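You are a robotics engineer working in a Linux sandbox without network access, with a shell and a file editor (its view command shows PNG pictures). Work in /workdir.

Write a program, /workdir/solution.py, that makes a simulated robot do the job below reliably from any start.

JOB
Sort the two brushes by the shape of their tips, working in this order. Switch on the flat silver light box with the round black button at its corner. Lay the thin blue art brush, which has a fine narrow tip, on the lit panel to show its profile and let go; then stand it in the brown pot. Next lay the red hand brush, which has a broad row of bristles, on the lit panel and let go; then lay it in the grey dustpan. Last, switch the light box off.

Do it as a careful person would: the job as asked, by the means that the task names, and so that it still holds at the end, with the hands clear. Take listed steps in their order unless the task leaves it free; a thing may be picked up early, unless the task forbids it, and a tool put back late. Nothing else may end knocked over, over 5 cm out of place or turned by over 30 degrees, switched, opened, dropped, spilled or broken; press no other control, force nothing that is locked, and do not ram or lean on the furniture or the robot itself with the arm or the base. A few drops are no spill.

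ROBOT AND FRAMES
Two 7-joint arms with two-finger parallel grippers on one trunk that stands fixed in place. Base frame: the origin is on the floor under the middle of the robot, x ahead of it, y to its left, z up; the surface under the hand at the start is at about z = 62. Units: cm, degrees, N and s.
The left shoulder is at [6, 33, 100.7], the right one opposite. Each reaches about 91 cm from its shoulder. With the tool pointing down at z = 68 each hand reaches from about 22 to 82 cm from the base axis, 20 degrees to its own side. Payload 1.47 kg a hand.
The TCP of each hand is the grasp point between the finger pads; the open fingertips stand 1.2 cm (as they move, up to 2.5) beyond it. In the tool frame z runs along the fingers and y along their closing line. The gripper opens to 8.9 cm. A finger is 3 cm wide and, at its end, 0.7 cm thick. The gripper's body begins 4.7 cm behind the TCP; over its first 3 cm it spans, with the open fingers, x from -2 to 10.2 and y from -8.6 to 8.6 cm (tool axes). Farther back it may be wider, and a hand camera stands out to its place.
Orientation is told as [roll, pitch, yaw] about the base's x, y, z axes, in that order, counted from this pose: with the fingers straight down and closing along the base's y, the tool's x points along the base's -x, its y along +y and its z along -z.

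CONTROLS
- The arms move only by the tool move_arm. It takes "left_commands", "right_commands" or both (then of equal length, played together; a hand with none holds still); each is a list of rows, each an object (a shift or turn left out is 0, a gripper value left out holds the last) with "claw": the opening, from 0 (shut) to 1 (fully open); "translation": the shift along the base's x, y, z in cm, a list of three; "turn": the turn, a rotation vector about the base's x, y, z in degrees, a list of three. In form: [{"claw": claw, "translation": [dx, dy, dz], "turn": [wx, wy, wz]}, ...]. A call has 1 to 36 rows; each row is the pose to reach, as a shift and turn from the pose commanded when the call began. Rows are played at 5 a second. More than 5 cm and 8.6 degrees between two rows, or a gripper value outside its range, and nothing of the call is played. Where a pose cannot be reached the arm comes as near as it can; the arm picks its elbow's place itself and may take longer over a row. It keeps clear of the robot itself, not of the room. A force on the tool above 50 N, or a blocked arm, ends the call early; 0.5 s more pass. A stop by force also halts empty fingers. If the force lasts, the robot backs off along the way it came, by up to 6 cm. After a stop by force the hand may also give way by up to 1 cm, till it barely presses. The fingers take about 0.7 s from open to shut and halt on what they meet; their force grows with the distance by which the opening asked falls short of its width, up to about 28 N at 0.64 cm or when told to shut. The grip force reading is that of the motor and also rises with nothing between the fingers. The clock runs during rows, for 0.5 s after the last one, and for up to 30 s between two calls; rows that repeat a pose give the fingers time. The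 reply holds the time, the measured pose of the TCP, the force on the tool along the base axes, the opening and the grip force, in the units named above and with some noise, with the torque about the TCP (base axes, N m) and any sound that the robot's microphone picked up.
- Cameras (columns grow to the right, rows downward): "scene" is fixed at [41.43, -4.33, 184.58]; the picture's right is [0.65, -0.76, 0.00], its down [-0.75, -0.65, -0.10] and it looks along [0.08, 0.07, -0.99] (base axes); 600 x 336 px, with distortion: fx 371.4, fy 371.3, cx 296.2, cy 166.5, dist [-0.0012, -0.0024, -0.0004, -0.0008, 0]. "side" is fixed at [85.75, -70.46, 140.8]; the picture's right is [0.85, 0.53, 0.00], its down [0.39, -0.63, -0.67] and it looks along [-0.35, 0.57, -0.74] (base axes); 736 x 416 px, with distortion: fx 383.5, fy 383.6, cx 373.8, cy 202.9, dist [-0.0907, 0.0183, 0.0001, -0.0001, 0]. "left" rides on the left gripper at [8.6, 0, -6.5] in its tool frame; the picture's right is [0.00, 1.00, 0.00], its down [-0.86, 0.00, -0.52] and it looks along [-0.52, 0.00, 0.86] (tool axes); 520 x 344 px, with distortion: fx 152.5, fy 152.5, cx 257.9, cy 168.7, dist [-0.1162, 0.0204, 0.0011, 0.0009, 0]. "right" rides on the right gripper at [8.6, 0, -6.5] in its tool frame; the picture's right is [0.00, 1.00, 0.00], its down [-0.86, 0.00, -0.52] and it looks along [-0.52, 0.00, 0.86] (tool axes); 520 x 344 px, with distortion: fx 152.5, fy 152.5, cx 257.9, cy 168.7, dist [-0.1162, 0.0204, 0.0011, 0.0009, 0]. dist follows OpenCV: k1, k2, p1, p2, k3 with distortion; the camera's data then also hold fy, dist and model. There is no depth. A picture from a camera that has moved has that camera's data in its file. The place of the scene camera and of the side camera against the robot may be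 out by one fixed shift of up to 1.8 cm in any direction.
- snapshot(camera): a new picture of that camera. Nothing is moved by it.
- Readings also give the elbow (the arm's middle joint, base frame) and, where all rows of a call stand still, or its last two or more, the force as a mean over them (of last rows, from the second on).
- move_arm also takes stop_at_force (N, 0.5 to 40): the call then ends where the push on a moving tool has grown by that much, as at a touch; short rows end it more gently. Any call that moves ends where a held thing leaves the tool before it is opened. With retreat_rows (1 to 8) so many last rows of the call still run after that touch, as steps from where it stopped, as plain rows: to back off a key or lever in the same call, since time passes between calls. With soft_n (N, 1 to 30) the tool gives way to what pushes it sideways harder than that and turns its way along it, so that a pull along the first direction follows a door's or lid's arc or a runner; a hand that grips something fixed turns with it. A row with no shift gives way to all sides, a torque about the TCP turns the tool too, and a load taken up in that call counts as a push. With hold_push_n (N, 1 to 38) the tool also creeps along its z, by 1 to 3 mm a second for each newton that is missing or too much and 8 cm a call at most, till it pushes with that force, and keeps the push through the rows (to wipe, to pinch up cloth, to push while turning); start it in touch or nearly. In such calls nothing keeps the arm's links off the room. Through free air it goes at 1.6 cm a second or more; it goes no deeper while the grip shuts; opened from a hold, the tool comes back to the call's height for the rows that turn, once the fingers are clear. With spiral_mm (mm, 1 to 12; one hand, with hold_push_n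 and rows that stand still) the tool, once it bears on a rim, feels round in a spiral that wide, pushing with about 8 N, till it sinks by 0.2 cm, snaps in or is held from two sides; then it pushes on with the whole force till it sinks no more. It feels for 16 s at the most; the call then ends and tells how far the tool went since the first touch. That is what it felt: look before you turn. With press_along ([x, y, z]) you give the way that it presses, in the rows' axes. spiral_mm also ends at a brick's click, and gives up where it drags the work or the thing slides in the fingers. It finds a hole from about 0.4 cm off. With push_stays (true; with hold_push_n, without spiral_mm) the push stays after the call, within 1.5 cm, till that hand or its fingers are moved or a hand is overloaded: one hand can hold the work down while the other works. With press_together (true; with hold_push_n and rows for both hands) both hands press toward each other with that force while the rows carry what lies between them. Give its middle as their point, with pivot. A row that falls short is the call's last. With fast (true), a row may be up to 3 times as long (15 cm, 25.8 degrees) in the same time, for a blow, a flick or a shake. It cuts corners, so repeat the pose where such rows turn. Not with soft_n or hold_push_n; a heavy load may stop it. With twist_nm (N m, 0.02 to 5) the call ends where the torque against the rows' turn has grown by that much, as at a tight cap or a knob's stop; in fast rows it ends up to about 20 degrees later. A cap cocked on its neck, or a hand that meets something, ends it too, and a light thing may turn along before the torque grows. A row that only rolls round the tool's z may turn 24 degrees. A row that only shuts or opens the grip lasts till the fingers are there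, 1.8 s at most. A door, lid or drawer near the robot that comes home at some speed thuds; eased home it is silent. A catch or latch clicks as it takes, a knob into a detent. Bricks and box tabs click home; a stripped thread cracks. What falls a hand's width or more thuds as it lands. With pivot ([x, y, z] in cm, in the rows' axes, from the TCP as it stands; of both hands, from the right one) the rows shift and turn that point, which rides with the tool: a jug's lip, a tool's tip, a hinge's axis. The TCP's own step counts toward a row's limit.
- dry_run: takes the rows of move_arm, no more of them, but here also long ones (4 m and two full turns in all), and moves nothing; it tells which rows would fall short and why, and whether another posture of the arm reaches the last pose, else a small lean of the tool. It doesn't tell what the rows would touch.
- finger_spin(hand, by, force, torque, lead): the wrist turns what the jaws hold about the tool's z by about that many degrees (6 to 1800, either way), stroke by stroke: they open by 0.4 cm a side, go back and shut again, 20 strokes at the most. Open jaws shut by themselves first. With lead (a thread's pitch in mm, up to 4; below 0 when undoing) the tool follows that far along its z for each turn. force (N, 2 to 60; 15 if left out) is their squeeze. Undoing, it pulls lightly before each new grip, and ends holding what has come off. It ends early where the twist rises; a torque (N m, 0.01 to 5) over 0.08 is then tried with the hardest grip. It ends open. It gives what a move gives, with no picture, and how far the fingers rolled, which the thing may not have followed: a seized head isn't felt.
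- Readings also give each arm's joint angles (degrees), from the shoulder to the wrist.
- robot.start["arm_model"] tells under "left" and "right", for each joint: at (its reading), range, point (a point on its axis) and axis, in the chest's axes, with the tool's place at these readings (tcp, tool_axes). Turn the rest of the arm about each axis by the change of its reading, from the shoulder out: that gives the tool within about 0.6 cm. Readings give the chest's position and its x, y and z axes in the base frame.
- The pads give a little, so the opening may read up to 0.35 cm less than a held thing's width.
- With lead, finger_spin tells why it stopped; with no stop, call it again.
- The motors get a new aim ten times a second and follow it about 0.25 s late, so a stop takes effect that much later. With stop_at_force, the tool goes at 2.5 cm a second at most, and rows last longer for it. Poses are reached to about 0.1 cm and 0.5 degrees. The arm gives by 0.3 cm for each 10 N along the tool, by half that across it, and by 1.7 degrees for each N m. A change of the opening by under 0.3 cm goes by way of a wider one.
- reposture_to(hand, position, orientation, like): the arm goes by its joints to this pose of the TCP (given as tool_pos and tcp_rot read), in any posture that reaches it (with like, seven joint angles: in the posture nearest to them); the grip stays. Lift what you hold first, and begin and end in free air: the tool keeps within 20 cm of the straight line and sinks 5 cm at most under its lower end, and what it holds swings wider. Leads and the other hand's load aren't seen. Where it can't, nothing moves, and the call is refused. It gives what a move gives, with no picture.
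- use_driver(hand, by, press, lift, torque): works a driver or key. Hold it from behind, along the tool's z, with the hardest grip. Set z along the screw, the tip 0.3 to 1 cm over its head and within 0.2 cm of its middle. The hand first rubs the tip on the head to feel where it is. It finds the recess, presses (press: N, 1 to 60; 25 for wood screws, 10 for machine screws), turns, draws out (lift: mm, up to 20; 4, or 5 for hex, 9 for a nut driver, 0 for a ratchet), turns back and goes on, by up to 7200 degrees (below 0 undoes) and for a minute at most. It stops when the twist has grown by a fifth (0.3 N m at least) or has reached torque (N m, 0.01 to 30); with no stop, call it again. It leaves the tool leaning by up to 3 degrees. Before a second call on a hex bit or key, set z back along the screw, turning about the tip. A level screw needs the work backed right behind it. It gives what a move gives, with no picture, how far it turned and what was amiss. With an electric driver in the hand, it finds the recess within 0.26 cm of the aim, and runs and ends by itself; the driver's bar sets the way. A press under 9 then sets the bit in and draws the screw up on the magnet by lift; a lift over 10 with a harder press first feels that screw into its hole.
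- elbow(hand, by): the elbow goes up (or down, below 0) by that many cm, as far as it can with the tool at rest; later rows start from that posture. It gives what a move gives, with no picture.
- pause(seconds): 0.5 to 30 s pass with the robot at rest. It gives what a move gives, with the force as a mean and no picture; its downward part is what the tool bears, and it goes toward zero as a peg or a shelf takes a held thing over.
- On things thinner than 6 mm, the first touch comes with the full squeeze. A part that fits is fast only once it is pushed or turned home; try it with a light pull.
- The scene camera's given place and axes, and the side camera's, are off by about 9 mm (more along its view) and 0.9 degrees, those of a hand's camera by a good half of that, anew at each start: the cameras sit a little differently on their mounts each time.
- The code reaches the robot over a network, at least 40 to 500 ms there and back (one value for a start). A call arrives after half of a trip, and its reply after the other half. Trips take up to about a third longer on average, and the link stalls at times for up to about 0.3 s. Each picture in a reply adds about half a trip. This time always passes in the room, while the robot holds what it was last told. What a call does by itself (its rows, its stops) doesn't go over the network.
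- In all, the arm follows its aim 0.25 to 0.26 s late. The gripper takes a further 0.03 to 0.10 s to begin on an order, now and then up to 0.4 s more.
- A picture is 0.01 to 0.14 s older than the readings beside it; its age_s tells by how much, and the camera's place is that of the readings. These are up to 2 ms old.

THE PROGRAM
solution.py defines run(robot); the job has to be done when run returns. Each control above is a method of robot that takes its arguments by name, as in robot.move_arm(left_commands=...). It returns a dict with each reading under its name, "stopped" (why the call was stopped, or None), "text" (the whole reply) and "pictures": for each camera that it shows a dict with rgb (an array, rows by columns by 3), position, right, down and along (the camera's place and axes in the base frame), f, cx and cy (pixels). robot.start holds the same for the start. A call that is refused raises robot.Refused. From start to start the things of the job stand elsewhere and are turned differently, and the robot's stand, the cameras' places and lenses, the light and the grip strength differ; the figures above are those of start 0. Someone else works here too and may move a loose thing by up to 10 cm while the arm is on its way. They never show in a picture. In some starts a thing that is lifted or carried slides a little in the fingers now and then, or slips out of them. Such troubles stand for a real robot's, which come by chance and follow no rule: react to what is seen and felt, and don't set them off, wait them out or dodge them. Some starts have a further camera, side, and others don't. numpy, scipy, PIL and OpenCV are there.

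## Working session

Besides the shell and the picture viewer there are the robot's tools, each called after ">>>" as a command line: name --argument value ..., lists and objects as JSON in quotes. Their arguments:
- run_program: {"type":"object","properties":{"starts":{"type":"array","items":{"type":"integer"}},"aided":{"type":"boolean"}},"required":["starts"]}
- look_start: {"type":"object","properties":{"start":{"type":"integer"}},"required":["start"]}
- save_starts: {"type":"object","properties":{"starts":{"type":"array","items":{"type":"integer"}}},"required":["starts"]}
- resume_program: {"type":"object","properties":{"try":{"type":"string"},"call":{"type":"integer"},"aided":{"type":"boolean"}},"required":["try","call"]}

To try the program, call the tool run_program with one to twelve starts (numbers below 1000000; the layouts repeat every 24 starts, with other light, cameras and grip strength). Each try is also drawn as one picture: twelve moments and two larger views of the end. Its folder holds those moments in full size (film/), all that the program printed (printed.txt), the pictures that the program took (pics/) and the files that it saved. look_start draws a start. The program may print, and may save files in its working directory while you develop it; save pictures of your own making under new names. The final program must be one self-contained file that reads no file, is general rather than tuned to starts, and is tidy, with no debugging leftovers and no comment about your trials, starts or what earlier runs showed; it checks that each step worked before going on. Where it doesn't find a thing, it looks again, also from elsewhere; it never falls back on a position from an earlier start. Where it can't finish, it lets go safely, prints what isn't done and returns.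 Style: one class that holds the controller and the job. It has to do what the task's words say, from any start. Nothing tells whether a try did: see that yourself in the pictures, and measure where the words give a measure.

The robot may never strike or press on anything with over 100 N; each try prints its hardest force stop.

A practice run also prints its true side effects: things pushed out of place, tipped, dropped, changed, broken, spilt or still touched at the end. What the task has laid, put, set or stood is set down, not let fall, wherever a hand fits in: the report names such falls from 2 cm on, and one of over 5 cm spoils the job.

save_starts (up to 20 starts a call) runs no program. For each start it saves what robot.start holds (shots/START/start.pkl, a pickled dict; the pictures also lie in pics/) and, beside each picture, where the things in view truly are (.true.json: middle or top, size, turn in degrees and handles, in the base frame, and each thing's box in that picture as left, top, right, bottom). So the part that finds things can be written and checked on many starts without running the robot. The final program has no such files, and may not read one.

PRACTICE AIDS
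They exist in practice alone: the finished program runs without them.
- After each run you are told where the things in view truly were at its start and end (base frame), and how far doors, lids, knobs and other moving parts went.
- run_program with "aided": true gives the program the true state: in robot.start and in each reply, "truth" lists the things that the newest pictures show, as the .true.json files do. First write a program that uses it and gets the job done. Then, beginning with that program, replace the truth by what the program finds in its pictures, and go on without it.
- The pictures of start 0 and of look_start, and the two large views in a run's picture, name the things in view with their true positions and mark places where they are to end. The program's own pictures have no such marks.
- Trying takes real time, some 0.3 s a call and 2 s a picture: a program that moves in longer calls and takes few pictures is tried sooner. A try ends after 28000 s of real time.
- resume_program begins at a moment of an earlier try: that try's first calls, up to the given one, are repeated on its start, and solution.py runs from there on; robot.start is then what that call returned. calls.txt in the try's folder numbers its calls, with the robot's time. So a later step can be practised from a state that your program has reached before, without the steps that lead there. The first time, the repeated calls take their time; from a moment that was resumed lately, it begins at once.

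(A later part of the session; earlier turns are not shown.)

```bash
cd /workdir && cat src/10_head.py src/20_arm.py
```

```text
"""Sort two brushes by the shape of their tips, showing each on a light box first.

Units are cm and degrees in the base frame. A tool pose is [x, y, z, yaw, tilt]: yaw is the
heading that the hand camera faces, and a positive tilt swings the fingers toward it.
A thing's pose is [x, y, z of what it rests on, yaw].
"""
from contextlib import suppress

import cv2
import numpy as np
from scipy.spatial.transform import Rotation

HANDS = ("left", "right")
CAMERAS = ("scene", *HANDS)
SIDE = {"left": 1, "right": -1}
DESK_Z = 62.0
DESK_HALF = np.array([34.75, 48.5])
FULL_OPENING = 8.9
TOOL_DOWN = np.diag([-1.0, 1.0, -1.0])
FINGERTIPS = np.array([[1.5, -4.8, 0.93], [1.5, 4.8, 0.93]])  # as the hand camera sees them, open
# Balls that fill an arm's links: a joint, a radius, and shifts from that joint along the last five axes.
LINK_BALLS = np.array([
    (1, 8.0, 0, 0, 0, 0, 0), (1, 8.0, -10, 0, 0, 0, 0), (1, 7.0, -20, 0, 0, 0, 0), (2, 7.0, 0, 0, 0, 0, 0),
    (3, 6.5, 0, 0, 0, 0, 0), (3, 6.5, 0, 7.5, 0, 0, 0), (4, 7.0, 0, 5, 30, 0, 0), (4, 6.5, 0, 0, 24, 0, 0),
    (4, 6.0, 0, 0, 16, 2, 0), (4, 5.0, 0, 0, 8, 8, 0), (5, 5.5, 0, 0, 0, 7.5, 0), (5, 6.0, 0, 0, 0, 0, 0),
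    (6, 6.0, 0, 0, 0, 0, 9)])
ARM_GAP = 3.0  # what the robot itself keeps between its arms
FLIPPED = -15.0  # the sixth joint's angle below which the wrist is bent over backward, which shortens the reach
WOOD_TONE = np.array([4.89, 4.72, 4.565])  # log colour of the desk under neutral light

BOX_HEIGHT = 2.2
BOX_HALF = np.array([16.0, 21.0])
BUTTON = np.array([-14.0, -16.5, 2.4])  # in the light box's frame
PANEL_MIDDLE = np.array([0.9, 0.0, BOX_HEIGHT])
PANEL_HALF = np.array([12.6, 18.5])
POT_RADIUS, POT_HEIGHT, POT_FLOOR = 3.8, 8.5, 0.7
PAN_HALF, PAN_FLOOR = np.array([17.3, 12.2]), 0.3
ART_HALF, ART_RADIUS = 11.25, 0.45  # the art brush's x points to its tip
ART_PROFILE = np.array([  # along it, over shaft, ferrule and hairs: how blue it looks, and how dark
    [-11.6, -10.8, -5.0, 2.0, 4.6, 5.3, 7.7, 8.5, 10.0, 11.5],
    [0.0, 0.15, 0.55, 0.85, 0.7, 0.2, 0.15, -0.25, -0.25, 0.0],
    [0.0, 0.2, 0.5, 0.7, 0.6, 0.3, 0.25, 0.6, 0.5, 0.0]])
PAN_MIDDLE = np.array([3.7, 0.0, PAN_FLOOR])  # the dustpan's x points to its lip
HAND_WEIGHT, HAND_BALANCE = 2.3, 3.7  # the hand brush's weight in N, and where along it that acts
ON_SIDE = {"brush on its left": 1, "brush on its right": -1}  # the hand brush on a side: where its back faces in y
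LEAN = 12.0  # of the art brush as it is let go in the pot

# What to keep clear of: the margin wanted, and blocks (middle, half sizes, rounding) in the thing's frame.
SOLIDS = {
    "robot": (4.0, [(0, 0, 37, 15, 46, 37, 0)]),
    "desk": (6.0, [(0, 97, 50, 200, 40, 150, 0), (76, 0, 50, 40, 200, 150, 0),  # the walls of its corner
                   (0, -101, 0, 200, 40, 18, 0), (-90, -101, 0, 50, 40, 45, 0)]),  # the bench beside it
    "light box": (1.5, [(0, 0, 1.1, 16, 21, 1.1, 0)]),
    "pot": (2.0, [(0, 0, 4.25, 0, 0, 4.25, POT_RADIUS)]),
    "dustpan": (2.0, [(-3.9, 0, 2.9, 0.8, 12.2, 2.9, 0), (-10.6, 0, 5.5, 6.6, 1.3, 1, 0)]
                + [(x, y, top / 2, 2.2, 0.4, top / 2, 0) for y in (-11.8, 11.8)
                   for x, top in ((-2, 5.5), (2.4, 5.2), (6.8, 3.4), (11.2, 1.6))]),
    "art brush": (1.0, [(0, 0, ART_RADIUS, ART_HALF, ART_RADIUS, ART_RADIUS, 0)]),
    "standing brush": (3.0, [(0, 0, 12, 0, 0, 12, 11)]),
    "hand brush": (2.0, [(6.3, 0, 3.9, 7.9, 1.8, 3.9, 0), (-7.8, 0, 6.5, 6.4, 1.2, 1.2, 0)]),  # x to its head
    "brush on its back": (2.0, [(6.3, 0, 3.4, 7.9, 1.8, 3.4, 0), (-7.8, 0, 1.2, 6.4, 1.2, 1.2, 0)]),
    **{form: (2.0, [(6.3, 0, 1.8, 7.9, 3.0, 1.8, 0), (-7.8, 3.7 * back, 3.0, 6.4, 1.0, 0.6, 0)])
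       for form, back in ON_SIDE.items()},
}
FORMS = {"light box": ("light box", "lit panel"), "art brush": ("art brush", "standing brush"),
         "hand brush": ("hand brush", "brush on its back", *ON_SIDE)}
TOO_COSTLY = 14.0
MOVABLE = ("pot", "dustpan", "hand brush", "art brush")
HOME = {"art brush": "pot", "hand brush": "dustpan"}
WIDTH = {"art brush": 0.9, "hand brush": 3.6, "brush on its back": 3.6, **dict.fromkeys(ON_SIDE, 6.0)}
TIP_HEIGHTS = {"art brush": [0.12], "hand brush": [3.8], "brush on its back": [1.0, 2.5],
               **dict.fromkeys(ON_SIDE, [0.7, 2.5])}  # of the fingers above a brush's support, the best first
SKEWS = {"art brush": (0, -25, 25, -45, 45), "hand brush": (0, -15, 15, -30, 30),
         "brush on its back": (0, -25, 25)}
FINGER_CORNER = 1.3
HOVER = 12.0


class BrushSorter:
    """Finds the things with the cameras, plans on a model of the arms, and does the job."""

    def __init__(self, robot):
        self.robot = robot
        self.readings = dict(robot.start)
        self.arms = {hand: self.arm_model(hand) for hand in HANDS}
        self.aim = {hand: self.measured(hand) for hand in HANDS}  # the pose last commanded
        self.shapes = self.make_shapes()
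        self.solids = dict(SOLIDS)
        self.camera_shift = {hand: np.zeros(3) for hand in HANDS}
        self.wood = {}
        self.rays = {}
        self.things = {"robot": np.zeros(4)}  # poses
        self.doubt = {}  # how far each pose may be out
        self.form = {}  # how a brush lies, as a key of the shapes and solids
        self.holder = None
        self.held = None
        self.grasp = None  # the tool's pose in the held thing's frame
        self.way_back = {}  # for a hand that is down at its work, the clear pose that it came from
        self.shunned = {hand: [] for hand in HANDS}  # tool poses that led to nothing, each with a cost
        self.missed = np.zeros(4)  # where a close look last failed to show a thing
        self.handled = set()
        self.shining = False

    # ------------------------------------------------------------------ geometry

    @staticmethod
    def ramp(value, low, high):
        return np.clip((value - low) / (high - low), 0.0, 1.0)

    @staticmethod
    def wrap(angle):
        return (angle + 180.0) % 360.0 - 180.0

    @classmethod
    def near(cls, pose, other, distance, angle=180):
        return np.linalg.norm(pose[:3] - other[:3]) < distance and abs(cls.wrap(pose[3] - other[3])) <= angle

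    @staticmethod
    def grid(*axes):
        return np.stack(np.meshgrid(*axes, indexing="ij"), -1).reshape(-1, len(axes)).astype(float)

    @staticmethod
    def heading(yaw):
        angle = np.radians(yaw)
        return np.stack([np.cos(angle), np.sin(angle), np.zeros_like(angle)], -1)

    @staticmethod
    def to_base(pose, point):
        """Points of a thing's frame in the base frame."""
        pose, point = np.asarray(pose), np.asarray(point)
        cos, sin = np.cos(np.radians(pose[..., 3])), np.sin(np.radians(pose[..., 3]))
        return np.stack([pose[..., 0] + cos * point[..., 0] - sin * point[..., 1],
                         pose[..., 1] + sin * point[..., 0] + cos * point[..., 1],
                         pose[..., 2] + point[..., 2]], -1)

    @staticmethod
    def to_local(pose, point):
        """Points of the base frame in a thing's frame."""
        cos, sin = np.cos(np.radians(pose[3])), np.sin(np.radians(pose[3]))
        return (np.asarray(point) - pose[:3]) @ np.array([[cos, -sin, 0], [sin, cos, 0], [0, 0, 1]])

    @classmethod
    def compose(cls, pose, inner):
        """A thing's or tool's pose, given in another thing's frame, in the base frame."""
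        pose, inner = np.asarray(pose, float), np.asarray(inner, float)
        place = cls.to_base(pose, inner)
        rest = np.broadcast_to(inner[..., 3:], place.shape[:-1] + inner[..., 3:].shape[-1:]).copy()
        rest[..., 0] += pose[..., 3]
        return np.concatenate([place, rest], -1)

    @classmethod
    def held_pose(cls, tool, grasp):
        """The pose of a thing that a tool at this pose holds with this grasp."""
        pose = np.zeros_like(tool[..., :4])
        pose[..., 3] = tool[..., 3] - grasp[..., 3]
        pose[..., :3] = tool[..., :3] - cls.to_base(pose, grasp)
        return pose

    @classmethod
    def backed_off(cls, pose, distance):
        """Tool poses drawn back along the fingers."""
        pose = np.array(pose, float)
        pose[..., :3] -= distance * cls.tool_axes(pose)[..., 2]
        return pose

    @classmethod
    def tool_axes(cls, pose):
        """The tool's x, y and z as columns."""
        pose = np.asarray(pose, float)
        ahead, tilt = cls.heading(pose[..., 3]), np.radians(pose[..., 4:5])
        up = np.array([0.0, 0.0, 1.0])
        x = -np.cos(tilt) * ahead - np.sin(tilt) * up
        z = np.sin(tilt) * ahead - np.cos(tilt) * up
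        return np.stack([x, np.cross(z, x), z], -1)

    # ------------------------------------------------------------------ model of the arms

    def arm_model(self, hand):
        """An arm's joints and tool in the base frame, at the model's own joint angles."""
        model = self.robot.start["arm_model"][hand]
        chest = np.array(self.readings["chest position"])
        turn = np.array(self.readings["chest axes"])
        axes = np.array(model["axis"]) @ turn
        return {"at": np.array(model["at"]), "range": np.array(model["range"]),
                "points": np.array(model["point"]) @ turn + chest,
                "axes": axes / np.linalg.norm(axes, axis=1, keepdims=True),
                "tcp": np.array(model["tcp"]) @ turn + chest,
                "tool": (np.array(model["tool_axes"]) @ turn).T}

    def joints(self, hand):
        return np.array(self.readings[hand + "_joint angles"])

    def opening(self, hand):
        return self.readings[hand + "_width"]

    def measured(self, hand):
        """The TCP's place and axes."""
        turn = Rotation.from_euler("xyz", self.readings[hand + "_tcp_rot"], degrees=True)
        return np.array(self.readings[hand + "_tool_pos"]), turn.as_matrix() @ TOOL_DOWN

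    def pose(self, hand):
        _, pitch, yaw = self.readings[hand + "_tcp_rot"]
        pose = np.array([*self.readings[hand + "_tool_pos"], yaw, -pitch])
        return self.wound(hand, pose, self.joints(hand)[6])

    def azimuth(self, hand, pose):
        offset = pose[..., :2] - self.arms[hand]["points"][1, :2]
        return np.degrees(np.arctan2(offset[..., 1], offset[..., 0]))

    def wound(self, hand, pose, wrist=0.0):
        """Poses with yaw counted as the last joint winds, so that a steady turn keeps off its stops."""
        pose = np.array(pose, float)
        middle = self.azimuth(hand, pose) + SIDE[hand] * (wrist + 180)
        pose[..., 3] = middle + self.wrap(pose[..., 3] - middle)
        return pose

    def chain(self, hand, joints):
        """TCP, tool axes, and each joint's point and axis, for rows of joint angles."""
        arm = self.arms[hand]
        turn = np.tile(np.eye(3), (len(joints), 1, 1))
        shift = np.zeros((len(joints), 3))
        points, axes = [], []
        for point, axis, angle in zip(arm["points"], arm["axes"], np.radians(joints - arm["at"]).T):
            points.append(turn @ point + shift)
            axes.append(turn @ axis)
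            cross = np.cross(np.eye(3), axis)
            angle = angle[:, None, None]
            turn = turn @ (np.eye(3) + np.sin(angle) * cross + (1 - np.cos(angle)) * (cross @ cross))
            shift = points[-1] - turn @ point
        return turn @ arm["tcp"] + shift, turn @ arm["tool"], np.stack(points, 1), np.stack(axes, 1)

    def follow(self, hand, joints, paths, swivel=1.0):
        """Joint angles and misses along tool paths [path, step, 5], by least joint motion.

        That is how the arm itself moves; with swivel 0 the third joint is held still.
        """
        joints = np.tile(joints, (len(paths), 1)) if joints.ndim == 1 else joints
        ease = np.array([1, 1, swivel, 1, 1, 1, 1])
        trail, misses = [], []
        for goal in paths.transpose(1, 0, 2):
            goal_axes = self.tool_axes(goal)
            for _ in range(2):
                tcp, tool, points, axes = self.chain(hand, joints)
                twist = np.cross(tool, goal_axes, axis=1).sum(2) / 2
                error = np.hstack([goal[:, :3] - tcp, 30 * twist])
                rates = np.concatenate([np.cross(axes, tcp[:, None] - points), 30 * axes], 2) * ease[:, None]
                normal = rates.transpose(0, 2, 1) @ rates + np.eye(6)
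                step = np.degrees(rates @ np.linalg.solve(normal, error[..., None]))[..., 0] * ease
                joints = joints + step / np.maximum(1, np.abs(step).max(1, keepdims=True) / 25)
            trail.append(joints)
            misses.append(np.linalg.norm(error, axis=1))
        return np.stack(trail, 1), np.stack(misses, 1)

    def posture(self, hand, poses):
        """Joint angles and misses for rows of tool poses, with the elbow straight above the arm."""
        azimuth = self.azimuth(hand, poses)
        joints = np.tile([0.0, 25, 0, 105, 0, 50, 0], (len(poses), 1))
        joints[:, 0] = -SIDE[hand] * azimuth
        joints[:, 6] = self.wrap(SIDE[hand] * (poses[:, 3] - azimuth) - 180)
        trail, misses = self.follow(hand, joints, np.repeat(poses[:, None], 4, 1), swivel=0.0)
        return trail[:, -1], misses[:, -1]

    @staticmethod
    def finger_reach(opening):
        """How far the fingertips stand beyond the TCP."""
        return np.sqrt(5.5 ** 2 - (opening / 2 - 0.9) ** 2) - 3.0

    def hand_balls(self, opening):
        """Balls [x, y, z, radius] that fill the gripper and its camera, in the tool frame."""
        tip, inner = self.finger_reach(opening), opening / 2
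        finger = [(x, inner + 0.4, tip - 0.6, 0.55) for x in (-1, 0, 1)]
        finger += [(x, inner + 0.6, tip - back, 0.75) for x in (-0.8, 0.8) for back in (1.6, 2.7)]
        finger += [(x, inner + 1.1, tip - 4.1, 1.1) for x in (-0.6, 0.6)]
        finger += [(0, inner + 2.5, tip - 6.1, 1.4), (0, 0.77 * inner + 4.1, -0.5 * inner - 4.7, 1.3)]
        half = finger + [(x, y, -5.8, 1.45) for x in (-1, 1) for y in (1.2, 3.6)] + [(0, 2.4, -10.0, 3.8)]
        body = [(0, 0, -15, 4.6), (-5, 0, -12, 3.6), (0, 0, -20, 5.0),
                (5, 0, -13, 2.0), (7, 0, -10.5, 1.8), (8.6, 0, -7.3, 2.6)]
        return np.array(half + [(x, -y, z, r) for x, y, z, r in half] + body)

    def arm_balls(self, hand, joints, carried):
        """Balls [row, ball, 4] that fill the arm's links, followed by those riding on the tool."""
        tcp, tool, points, axes = self.chain(hand, joints)
        links = points[:, LINK_BALLS[:, 0].astype(int)] + SIDE[hand] * LINK_BALLS[:, 2:] @ axes[:, 2:]
        riding = tcp[:, None] + carried[:, :3] @ tool.transpose(0, 2, 1)
        middles, radii = np.concatenate([links, riding], 1), np.append(LINK_BALLS[:, 1], carried[:, 3])
        return np.dstack([middles, np.broadcast_to(radii, middles.shape[:2])])

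    def thing_balls(self, name):
        """Balls that fill a brush, in its own frame."""
        balls = []
        for block in self.solids[self.form.get(name, name)][1]:
            middle, half = np.array(block[:3]), np.array(block[3:6])
            radius = half.min()
            spans = [np.linspace(-h, h, 1 + int(np.ceil(h))) for h in half - radius]
            balls.append(self.grid(*spans, radius) + [*middle, 0])
        return np.vstack(balls)

    def carried_balls(self, hand):
        """What the hand holds and the gripper itself, in the tool frame."""
        balls = self.hand_balls(self.opening(hand))
        if hand != self.holder:
            return balls
        load = self.thing_balls(self.held)
        load[:, :3] = (load[:, :3] - self.grasp[:3]) @ self.tool_axes(self.grasp)
        return np.vstack([load, balls])

    def present_balls(self, hand):
        return self.arm_balls(hand, self.joints(hand)[None], self.carried_balls(hand))[0]
```

```bash
cd /workdir && cat src/30_vision.py
```

```text
    # ------------------------------------------------------------------ cameras

    @staticmethod
    def distort(view, x, y):
        k1, k2, p1, p2, k3 = view["dist"]
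        square = x * x + y * y
        gain = 1 + square * (k1 + square * (k2 + square * k3))
        return (x * gain + 2 * p1 * x * y + p2 * (square + 2 * x * x),
                y * gain + 2 * p2 * x * y + p1 * (square + 2 * y * y))

    def project(self, view, points):
        """Columns and rows of base-frame points; those behind the lens fall outside the picture."""
        seen = (points - view["origin"]).astype(np.float32) @ view["axes"].T.astype(np.float32)
        depth = np.maximum(seen[..., 2], 1e-3)
        x, y = np.clip(seen[..., 0] / depth, -3, 3), np.clip(seen[..., 1] / depth, -3, 3)
        x, y = self.distort(view, x, y)
        return x * view["f"][0] + view["centre"][0], y * view["f"][1] + view["centre"][1]

    def unproject(self, view, pixels):
        """Unit rays of pixels, in the camera's axes."""
        goal = (pixels - view["centre"]) / view["f"]
        plain = goal.copy()
        for _ in range(40):
            plain += 0.5 * (goal - np.stack(self.distort(view, plain[..., 0], plain[..., 1]), -1))
        rays = np.concatenate([plain, np.ones_like(plain[..., :1])], -1)
        return rays / np.linalg.norm(rays, axis=-1, keepdims=True)

    def lens(self, camera, picture):
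        """The place, axes and optics of the camera that took a picture."""
        axes = np.array([picture["right"], picture["down"], picture["along"]], float)
        axes /= np.linalg.norm(axes, axis=1, keepdims=True)
        return {"camera": camera, "axes": axes,
                "origin": np.array(picture["position"]) + self.camera_shift.get(camera, np.zeros(3)) @ axes,
                "f": (float(picture["f"]), float(picture.get("fy", picture["f"]))),
                "centre": (float(picture["cx"]), float(picture["cy"])),
                "dist": [float(k) for k in picture.get("dist", np.zeros(5))]}

    def snapshot(self, camera):
        return self.robot.snapshot(camera=camera)["pictures"][camera]

    def look(self, camera):
        return self.make_view(camera, self.snapshot(camera))

    def calibrate(self, hand, pictures):
        """Correct a hand camera's place by where it sees the open fingertips."""
        levels = [picture["rgb"].max(2).astype(np.float32) for picture in pictures]
        levels = [level / max(np.percentile(level[200:280, 140:380], 10), 1) for level in levels]
        for level in [np.max(levels, 0)] + levels:
            dark = cv2.morphologyEx((level[175:] < 1.55).astype(np.uint8), cv2.MORPH_OPEN, np.ones((3, 3)))
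            labels = cv2.connectedComponents(dark)[1]
            tips = []
            for first, last in ((150, 230), (285, 365)):
                counts = np.bincount(labels[60:90, first:last].ravel(), minlength=2)
                rows, columns = np.nonzero(labels[:, first:last] == counts[1:].argmax() + 1)
                if len(rows):
                    tips.append([first + columns[rows < rows.min() + 5].mean(), 175 + rows.min()])
            if len(tips) < 2 or abs(tips[0][1] - tips[1][1]) > 3 or tips[0][1] < 180:
                continue
            view = self.lens(hand, pictures[-1])
            tcp, tool = self.measured(hand)
            rays = self.unproject(view, np.array(tips)) @ view["axes"]
            across = np.eye(3) - rays[:, :, None] * rays[:, None]
            ends = tcp + FINGERTIPS @ tool.T
            shift = np.linalg.solve(across.sum(0), np.einsum("nij,nj->i", across, ends)) - view["origin"]
            if np.linalg.norm(shift) < 2.5:
                self.camera_shift[hand] += view["axes"] @ shift
                return

    def unhidden(self, view, rays):
        """Which rays pass the arms and what they hold."""
        clear = np.ones(rays.shape[:2], bool)
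        for hand in HANDS:
            balls = self.present_balls(hand)
            own = hand == view["camera"]
            for *middle, radius in balls[len(LINK_BALLS):-3] if own else balls:
                offset = middle - view["origin"]
                room = offset @ offset - (radius + (0.2 if own else 1.0)) ** 2
                if room > 0:
                    clear &= rays @ offset < np.sqrt(room)
        return clear

    def wood_tone(self, camera, tones, on_desk):
        """The desk's log colour, against which all colours are judged whatever the light."""
        if camera not in self.wood:
            bright = tones[tones[..., 1] > np.percentile(tones[..., 1], 40)]
            warmth = bright[:, 0] - bright[:, 2]
            grey = np.median(bright[warmth < np.percentile(warmth, 40)], 0)
            self.wood[camera] = grey - grey[1] + WOOD_TONE
        for slack in (0.06, 0.04):
            change = tones - self.wood[camera]
            alike = on_desk & (np.abs(np.diff(change)) < slack).all(-1) & (np.abs(change[..., 1]) < 0.7)
            if alike.sum() > 200:
                self.wood[camera] = np.median(tones[alike], 0)
        return self.wood[camera]

    def panel_level(self, levels, places):
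        """How bright the lit panel comes out in a picture with these levels at these places of the desk."""
        levels = levels[self.ground(places) > DESK_Z] if self.shining else []
        level = np.percentile(levels, 80) if len(levels) > 50 else 0
        return level if 165 < level < 245 else 245

    def make_view(self, camera, picture):
        """A picture with its lens and, for each colour, a map from -1 (no) over 0 (hidden) to 1."""
        view = self.lens(camera, picture)
        rgb = picture["rgb"]
        height, width = rgb.shape[:2]
        if camera not in self.rays:
            pixels = np.stack(np.meshgrid(np.arange(1.0, width, 3), np.arange(1.0, height, 3)), -1)
            self.rays[camera] = self.unproject(view, pixels)
        rays = self.rays[camera] @ view["axes"]
        clear = self.unhidden(view, rays)
        ground = view["origin"] + rays * (view["origin"][2] - DESK_Z) / np.maximum(-rays[..., 2:], 1e-3)
        tone = np.log(cv2.GaussianBlur(rgb.astype(np.float32), (0, 0), 0.6) + 3)
        tone -= self.wood_tone(camera, tone[1::3, 1::3], clear & self.on_desk(ground, 0)).astype(np.float32)
        light = tone.mean(2)
        red_green, green_blue = tone[..., 0] - tone[..., 1], tone[..., 1] - tone[..., 2]
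        warmth = red_green + green_blue
        ramp = self.ramp
        level = rgb.astype(np.float32).mean(2)
        bright = level / self.panel_level(level[1::3, 1::3][clear], ground[clear])
        around = cv2.morphologyEx(bright, cv2.MORPH_CLOSE, np.ones((13, 13)))
        white = ramp(bright, 0.82, 0.9)
        streak = ramp(around - bright, 0.03, 0.2) * ramp(around, 0.84, 0.9)  # a thin shadow on the lit panel
        glare = ramp(cv2.blur(white, (45, 45)), 0.0, 0.4)  # which washes colours out
        red = ramp((red_green - np.maximum(green_blue, 0)) * (1 + glare), 0.18, 0.45)
        olive = ramp((green_blue - red_green) * (1 + glare), 0.03, 0.13) * ramp(-red_green, -0.14, -0.08)
        neutral = np.maximum(ramp(-warmth, 0.10, 0.28), white)
        colours = {
            "wood": ramp(-np.abs(warmth), -0.28, -0.10) * ramp(-red_green, -0.25, -0.12) * ramp(light, -0.7, -0.4),
            "warm": ramp(warmth, -0.25, 0.0),
            "silver": neutral * ramp(light, -0.35, -0.1),
            "grey": neutral * ramp(-light, -0.3, -0.1) * ramp(light, -1.0, -0.6),
            "black": ramp(-light, 0.45, 0.95) * ramp(-red_green, -0.3, -0.1),
            "dark": ramp(-light, -0.05, 0.65),
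            "red": red,
            "maroon": ramp(red_green, 0.05, 0.2) * ramp(-green_blue, 0.0, 0.1),
            "brown": ramp(green_blue, 0.05, 0.2) * ramp(red_green, -0.02, 0.08),
            "bristly": ramp(cv2.blur(np.maximum(olive, streak * (1 - red)), (5, 5)), 0.05, 0.45),
            "cool": np.maximum(ramp(-warmth, 0.0, 0.8) * (1 - white), streak),
            "blue": np.maximum(ramp(-green_blue, 0.22, 0.42) * ramp(-warmth, 0.3, 0.5), streak),
            "white": white,
        }
        seen = np.kron(clear, np.ones((3, 3), np.float32))
        seen = cv2.copyMakeBorder(seen, 0, 3, 0, 3, cv2.BORDER_REPLICATE)[:height, :width]
        view["maps"] = {name: (2 * value - 1).astype(np.float32) * seen for name, value in colours.items()}
        view["maps"].update(seen=np.ascontiguousarray(seen), tone=tone, level=level)
        return view

    def sample(self, view, points, *names):
        """The named maps' values where base-frame points appear."""
        columns, rows = self.project(view, points)
        count = columns.size
        block = [np.resize(axis.astype(np.float32), (count // 1024 + 1, 1024)) for axis in (columns, rows)]
        values = [cv2.remap(view["maps"][name], *block, cv2.INTER_LINEAR) for name in names]
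        values = [v.reshape(-1, *v.shape[2:])[:count].reshape(columns.shape + v.shape[2:]) for v in values]
        return values[0] if len(names) == 1 else values

    # ------------------------------------------------------------------ finding things

    def make_shapes(self):
        """For each form of a thing: the least score, search steps (cm, degrees), turn of symmetry, and parts.

        A part is (colour, weight, points); a weight below 0 says that the colour is absent there.
        """
        grid, span = self.grid, np.linspace

        def ring(radius, z, count=16):
            return radius * self.heading(np.arange(count) * 360 / count) + [0, 0, z]

        def frame(x, y, z):
            return np.vstack([grid([-x, x], span(-y, y, 14), z), grid(span(-x, x, 11), [-y, y], z)])

        def ends(reach):
            return np.vstack([grid(reach, 0, 5.2), grid(np.negative(reach), 0, 7.0)])

        shaft = span(-7.5, 7.5, 14)
        head, handle = span(-0.5, 13.4, 10), span(-13.4, -2.5, 8)
        leaning = span([3.0, 0, 8.8], [6.6, 0, 13.6], 8)  # the shaft above the pot's rim
        beside = np.vstack([leaning + step for step in ([0, 1, 0], [0, -1, 0], [0.8, 0, -0.6], [-0.8, 0, 0.6])])
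        shapes = {
            "light box": (0.5, 2.0, 6, 180, [
                ("silver", 3, np.vstack([frame(15.3, 20.3, 2.2), frame(8, 12, 2.2)[::3]])),
                ("wood", 1, frame(17.8, 22.8, 1.0)), ("silver", -2, frame(17.0, 22.0, 1.5))]),
            "lit panel": (0.5, 1.5, 6, 180, [
                ("white", 1, np.vstack([frame(*PANEL_HALF - inset, BOX_HEIGHT) for inset in (0.8, 3)])),
                ("white", -1, frame(*PANEL_HALF + 0.8, BOX_HEIGHT))]),
            "button": (0.35, 0.3, 360, 360, [
                ("dark", 1, np.vstack([ring(0.55, 0, 8), ring(0.25, 0, 4)])), ("dark", -1, ring(1.3, 0))]),
            "art brush": (0.22, 0.4, 3, 180, [
                ("cool", 3, grid(shaft, 0, ART_RADIUS)), ("blue", 2, grid(shaft, 0, ART_RADIUS)),
                ("cool", -3, grid(shaft, [-1.0, 1.0], ART_RADIUS)),
                ("blue", -0.5, grid([-9.2, -8.6, 8.6, 9.2], 0, ART_RADIUS))]),
            "standing brush": (0.45, 0.5, 5, 360, [("blue", 1, leaning), ("blue", -0.5, beside)]),
            "hand brush": (0.55, 0.8, 5, 360, [
                ("red", 3, grid(head, [-1.0, 0, 1.0], 5.6)), ("red", 2, grid(handle, [-0.4, 0.4], 6.7)),
                ("red", -2, grid(head, [-2.6, 2.6], 5.6)), ("red", -2, grid(handle, [-1.7, 1.7], 6.7)),
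                ("red", 1, ends([13.0, 13.4, 13.8])), ("red", -1, ends([14.6, 15.2, 16.0])),
                ("wood", -1, grid(span(1, 11, 6), 0, [2, 3.5]))]),
            "brush on its back": (0.67, 0.8, 5, 360, [
                ("bristly", 4, grid(span(-0.5, 13.4, 9), [-2.0, 2.0], 5.4)), ("red", 3, grid(handle[1:-2], 0, 1.2)),
                ("bristly", -2, grid([-2.2, -3.0, 15.0, 15.8], [-2.4, 2.4], 6.2)),
                ("red", -1, grid(handle[:-2], [-1.8, 1.8], 1.2)), ("red", -2, grid(head[1:-1], 0, 6.0)),
                ("white", -1, grid(head[1:], [-1.0, 1.0], 2.0))]),
            "pot": (0.4, 0.8, 360, 360, [
                ("brown", 2, np.vstack([ring(2.7, z, 8) for z in (1, 3, 5)])), ("brown", 2, ring(3.2, 8.2)),
                ("brown", -2, ring(4.5, 8.5)), ("brown", -1, ring(4.3, 0.3))]),
            "dustpan": (0.5, 1.2, 5, 360, [
                ("grey", 2, grid([1, 5, 9], span(-9, 9, 5), 0.3)), ("grey", 1, grid(12.2, span(-10, 10, 9), 0.3)),
                ("black", 3, grid([13.7, 16.5], span(-11.3, 11.3, 9), 0.3)),
                ("black", -1, grid(17.9, span(-11, 11, 9), 0)),
                ("black", -1, grid([15.5, 16.7], [-13.0, 13.0], 0)),
                ("grey", 1, grid(span(-15, -6, 6), 0, 5.3)),
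                ("grey", -1, grid(span(-15, -9, 4), [-2.5, 2.5], 5.3))]),
        }
        grip = span([-13.2, 4.0, 2.2], [-2.5, 3.35, 2.2], 9)
        parts = [("red", 3, grid(head, 2.3, 3.4)), ("red", 2, grip), ("bristly", 3, grid(head, [-1.6, 0.4], 3.0)),
                 ("red", -2, grid(head, 0.8, 3.4)), ("red", -1, grid(head[2:], 4.2, 1.0)),
                 ("red", -2, np.vstack([grip + [0, 1.6, 0], grip - [0, 1.6, 0]])),
                 ("red", 1, np.array([[13.2, 2.3, 3.4], [-13.5, 4.0, 1.8]])),
                 ("red", -1, np.array([[15.1, 2.3, 2.0], [-15.0, 4.0, 1.8]]))]
        for form, back in ON_SIDE.items():
            shapes[form] = (0.5, 0.8, 5, 360, [(*part[:2], part[2] * [1, back, 1]) for part in parts])
        return shapes

    def agreement(self, view, parts, poses):
        """How well a thing at these poses explains the picture (-1 to 1), and the share in sight."""
        total = sum(abs(weight) for _, weight, _ in parts)
        score, share = 0.0, 0.0
        for colour, weight, points in parts:
            value, seen = self.sample(view, self.to_base(poses[:, None], points), colour, "seen")
            score = score + weight * value.mean(1) / total
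            share = share + abs(weight) * seen.mean(1) / total
        return score, share

    def match(self, view, form, middle, radius, least_share=0.5):
        """The pose within a radius that best explains the picture: (pose, score, share in sight), or None."""
        least_score, step, turn, symmetry, parts = self.shapes[form]
        offsets = self.grid(*[np.arange(-radius, radius + step / 2, step)] * 2, 0)
        places = middle[:3] + offsets[np.linalg.norm(offsets, axis=1) <= radius + step]
        places = places[self.on_desk(places, 3.0)]
        if not len(places):
            return None
        if form != "button":
            places[:, 2] = DESK_Z if form in FORMS["light box"] else self.ground(places)
        colour, _, points = parts[0]
        promise = self.sample(view, places + [0, 0, points[:, 2].mean()], colour)
        places = places[np.argsort(-promise)[:1000]]
        yaws = np.arange(0, symmetry, turn)
        poses = np.column_stack([np.repeat(places, len(yaws), 0), np.tile(yaws, len(places))])
        if form in FORMS["hand brush"] and "hand brush" in self.handled:
            poses[:, 2] = np.maximum(*[self.ground(self.to_base(poses, [x, 0, 0])) for x in (HAND_BALANCE, 12)])
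        sparse = [(colour, weight, points[::1 + len(points) // 20]) for colour, weight, points in parts]
        scores = self.agreement(view, sparse, poses)[0]
        around = np.arange(-2, 3) / 2
        nudges = self.grid(around * step, around * step, 0, around * turn if turn < 360 else 0)
        found = []
        for _ in range(4):
            pose = poses[scores.argmax()]
            alike = np.abs(self.wrap(poses[:, 3] - pose[3])) < 20
            scores[alike & (np.linalg.norm(poses[:, :2] - pose[:2], axis=1) < 4 * step)] = -1
            for scale in (1.5, 1.0, 0.5, 0.3):
                trials = pose + nudges * scale
                value = self.agreement(view, parts, trials)[0]
                weight = np.exp((value - value.max()) / 0.004)
                pose = weight @ trials / weight.sum()
            score, share = self.agreement(view, parts, pose[None])
            found.append((pose, float(score[0]), float(share[0])))
        pose, score, share = max(found, key=lambda hit: hit[1])
        if share < least_share or score < share * (least_score + 0.3 * (1 - share)):
            return None
        return pose, score, share

    def fit_desk(self, views):
        """The desk's pose, square to the light box, from its back and side edges."""
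        def edges(x, y):
            return np.vstack([self.grid(np.linspace(-30, 30, 16), [-y, y], 0),
                              self.grid(x, np.linspace(-44, 44, 23), 0)])

        parts = [("warm", -np.sign(offset), edges(*DESK_HALF + offset)) for offset in (-3, -1, 1, 3)]
        box = self.things["light box"]
        box = box + [0, 0, 0, 180 * (self.heading(box[3]) @ box[:3] < 0)]
        poses = self.compose(box, self.grid(np.arange(-18, 19), np.arange(-27, 28), 0, 0))
        return poses[sum(self.agreement(view, parts, poses)[0] for view in views).argmax()]

    def on_desk(self, places, beyond):
        if "desk" not in self.things:
            return (places[..., 0] > 12) & (np.hypot(places[..., 0], places[..., 1]) < 110)
        return (np.abs(self.to_local(self.things["desk"], places)[..., :2]) < DESK_HALF + beyond).all(-1)

    def ground(self, places):
        """The height of the desk or the light box under these places."""
        on_box = (np.abs(self.to_local(self.things["light box"], places)[..., :2]) < BOX_HALF).all(-1)
        return DESK_Z + BOX_HEIGHT * on_box

    def face_box(self, view, pose):
        """Turn a light box's outline so that its button is at the right corner."""
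        if "light box" in self.things:
            return pose + [0, 0, 0, 180 * (abs(self.wrap(pose[3] - self.things["light box"][3])) > 90)]
        best, faced = 0, None
        for turned in (pose, pose + [0, 0, 0, 180]):
            hit = self.match(view, "button", self.to_base(turned, BUTTON), 2.0)
            if hit and hit[1] > best:
                best, faced = hit[1], turned
        return faced

    def art_brush_fits(self, view, shaft):
        """Poses of the art brush on the line of its shaft, and how well each fits the colours along it."""
        along = np.arange(-20, 20, 0.2)
        strip = self.to_base(shaft, self.grid(along, np.linspace(-1.4, 1.4, 15), ART_RADIUS))
        tone, seen = self.sample(view, strip.reshape(-1, 15, 3), "tone", "seen")
        left, right = tone[:, :2].mean(1), tone[:, -2:].mean(1)
        plain = (seen.min(1) > 0.9) & (np.abs(left - right).max(1) < 0.35)
        contrast = tone.mean(1) - (left + right) / 2
        measured = np.stack([contrast[:, 2] - contrast[:, 0], -contrast.mean(1)]) * plain
        middles, sides = self.grid(np.arange(-9, 9, 0.1), [1, -1]).T
        places = sides[:, None] * (along - middles[:, None])
        expected = np.stack([np.interp(places, ART_PROFILE[0], row) for row in ART_PROFILE[1:]], 1) * plain
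        sizes = np.linalg.norm(expected, axis=2) * np.linalg.norm(measured, axis=1)
        fits = ((expected * measured).sum(2) / np.maximum(sizes, 1e-6)) @ [0.6, 0.4]
        return self.compose(shaft, np.column_stack([middles, 0 * middles, 0 * middles, 90 - 90 * sides])), fits

    def find_lamp(self, views):
        """Keep clear of the dark red shade over the desk: the space that looks so from every side."""
        points = self.to_base(self.things["desk"], self.grid(
            np.arange(-30, 36, 1.5), np.arange(-48, 55, 1.5), np.arange(20, 52, 1.5)))
        votes = np.array([self.sample(view, points, "maroon") for view in views])
        hull = points[((votes > 0.3).sum(0) >= 2) & (votes > -0.3).all(0)]
        if len(hull) < 40:
            return False
        middle = np.median(hull, 0)
        hull = hull[np.linalg.norm(hull - middle, axis=1) < 13]
        self.things["lamp"] = np.append(hull.mean(0), 0)
        self.solids["lamp"] = (5.0, [(0, 0, 1, 0, 0, 9, 8)])
        return True

    def spot(self, view, name, form, reach, least_share):
        """Look for one form of a thing, within reach of where it was or anywhere: (pose, score, share), or None."""
        if form == "standing brush":
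            return self.match(view, form, self.things["pot"], 0.5, least_share)
        middle, radius = (self.things[name], reach) if reach else (np.array([45, 0, DESK_Z]), 95)
        hit = self.match(view, form, middle, radius, least_share)
        if not hit:
            return None
        pose = hit[0]
        if name == "light box":
            pose = self.face_box(view, pose)
            if form == "lit panel" and pose is not None:
                pose = self.compose(pose, [-PANEL_MIDDLE[0], 0, 0, 0])
        elif form == "art brush":
            poses, fits = self.art_brush_fits(view, pose)
            poses[:, 2] = self.ground(poses[:, :3])
            pose = poses[fits.argmax()] if fits.max() > 0.7 else None
        return None if pose is None else (pose, *hit[1:])

    def notice(self, views, name, reach=None, least_share=0.65, any_form=True):
        """Update a thing's pose from the best of these pictures; tells whether any showed it."""
        found = []
        for view in views:
            for form in FORMS.get(name, [name]) if any_form else [self.form.get(name, name)]:
                hit = self.spot(view, name, form, reach, least_share)
                if hit:
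                    pose, score, share = hit
                    distance = np.linalg.norm(pose[:3] - view["origin"])
                    doubt = (0.3 + 0.0006 * distance ** 2 if view["camera"] in HANDS else 4.5) / share ** 3
                    found.append((score - 0.05 * doubt, doubt, form if form in self.solids else name, pose))
        if not found:
            return False
        _, doubt, form, pose = max(found, key=lambda hit: hit[0])
        known = self.doubt.get(name, np.inf)
        if doubt <= known + 0.3 or not self.near(pose, self.things[name], doubt + known):
            self.things[name], self.form[name], self.doubt[name] = pose, form, doubt
        return True
```

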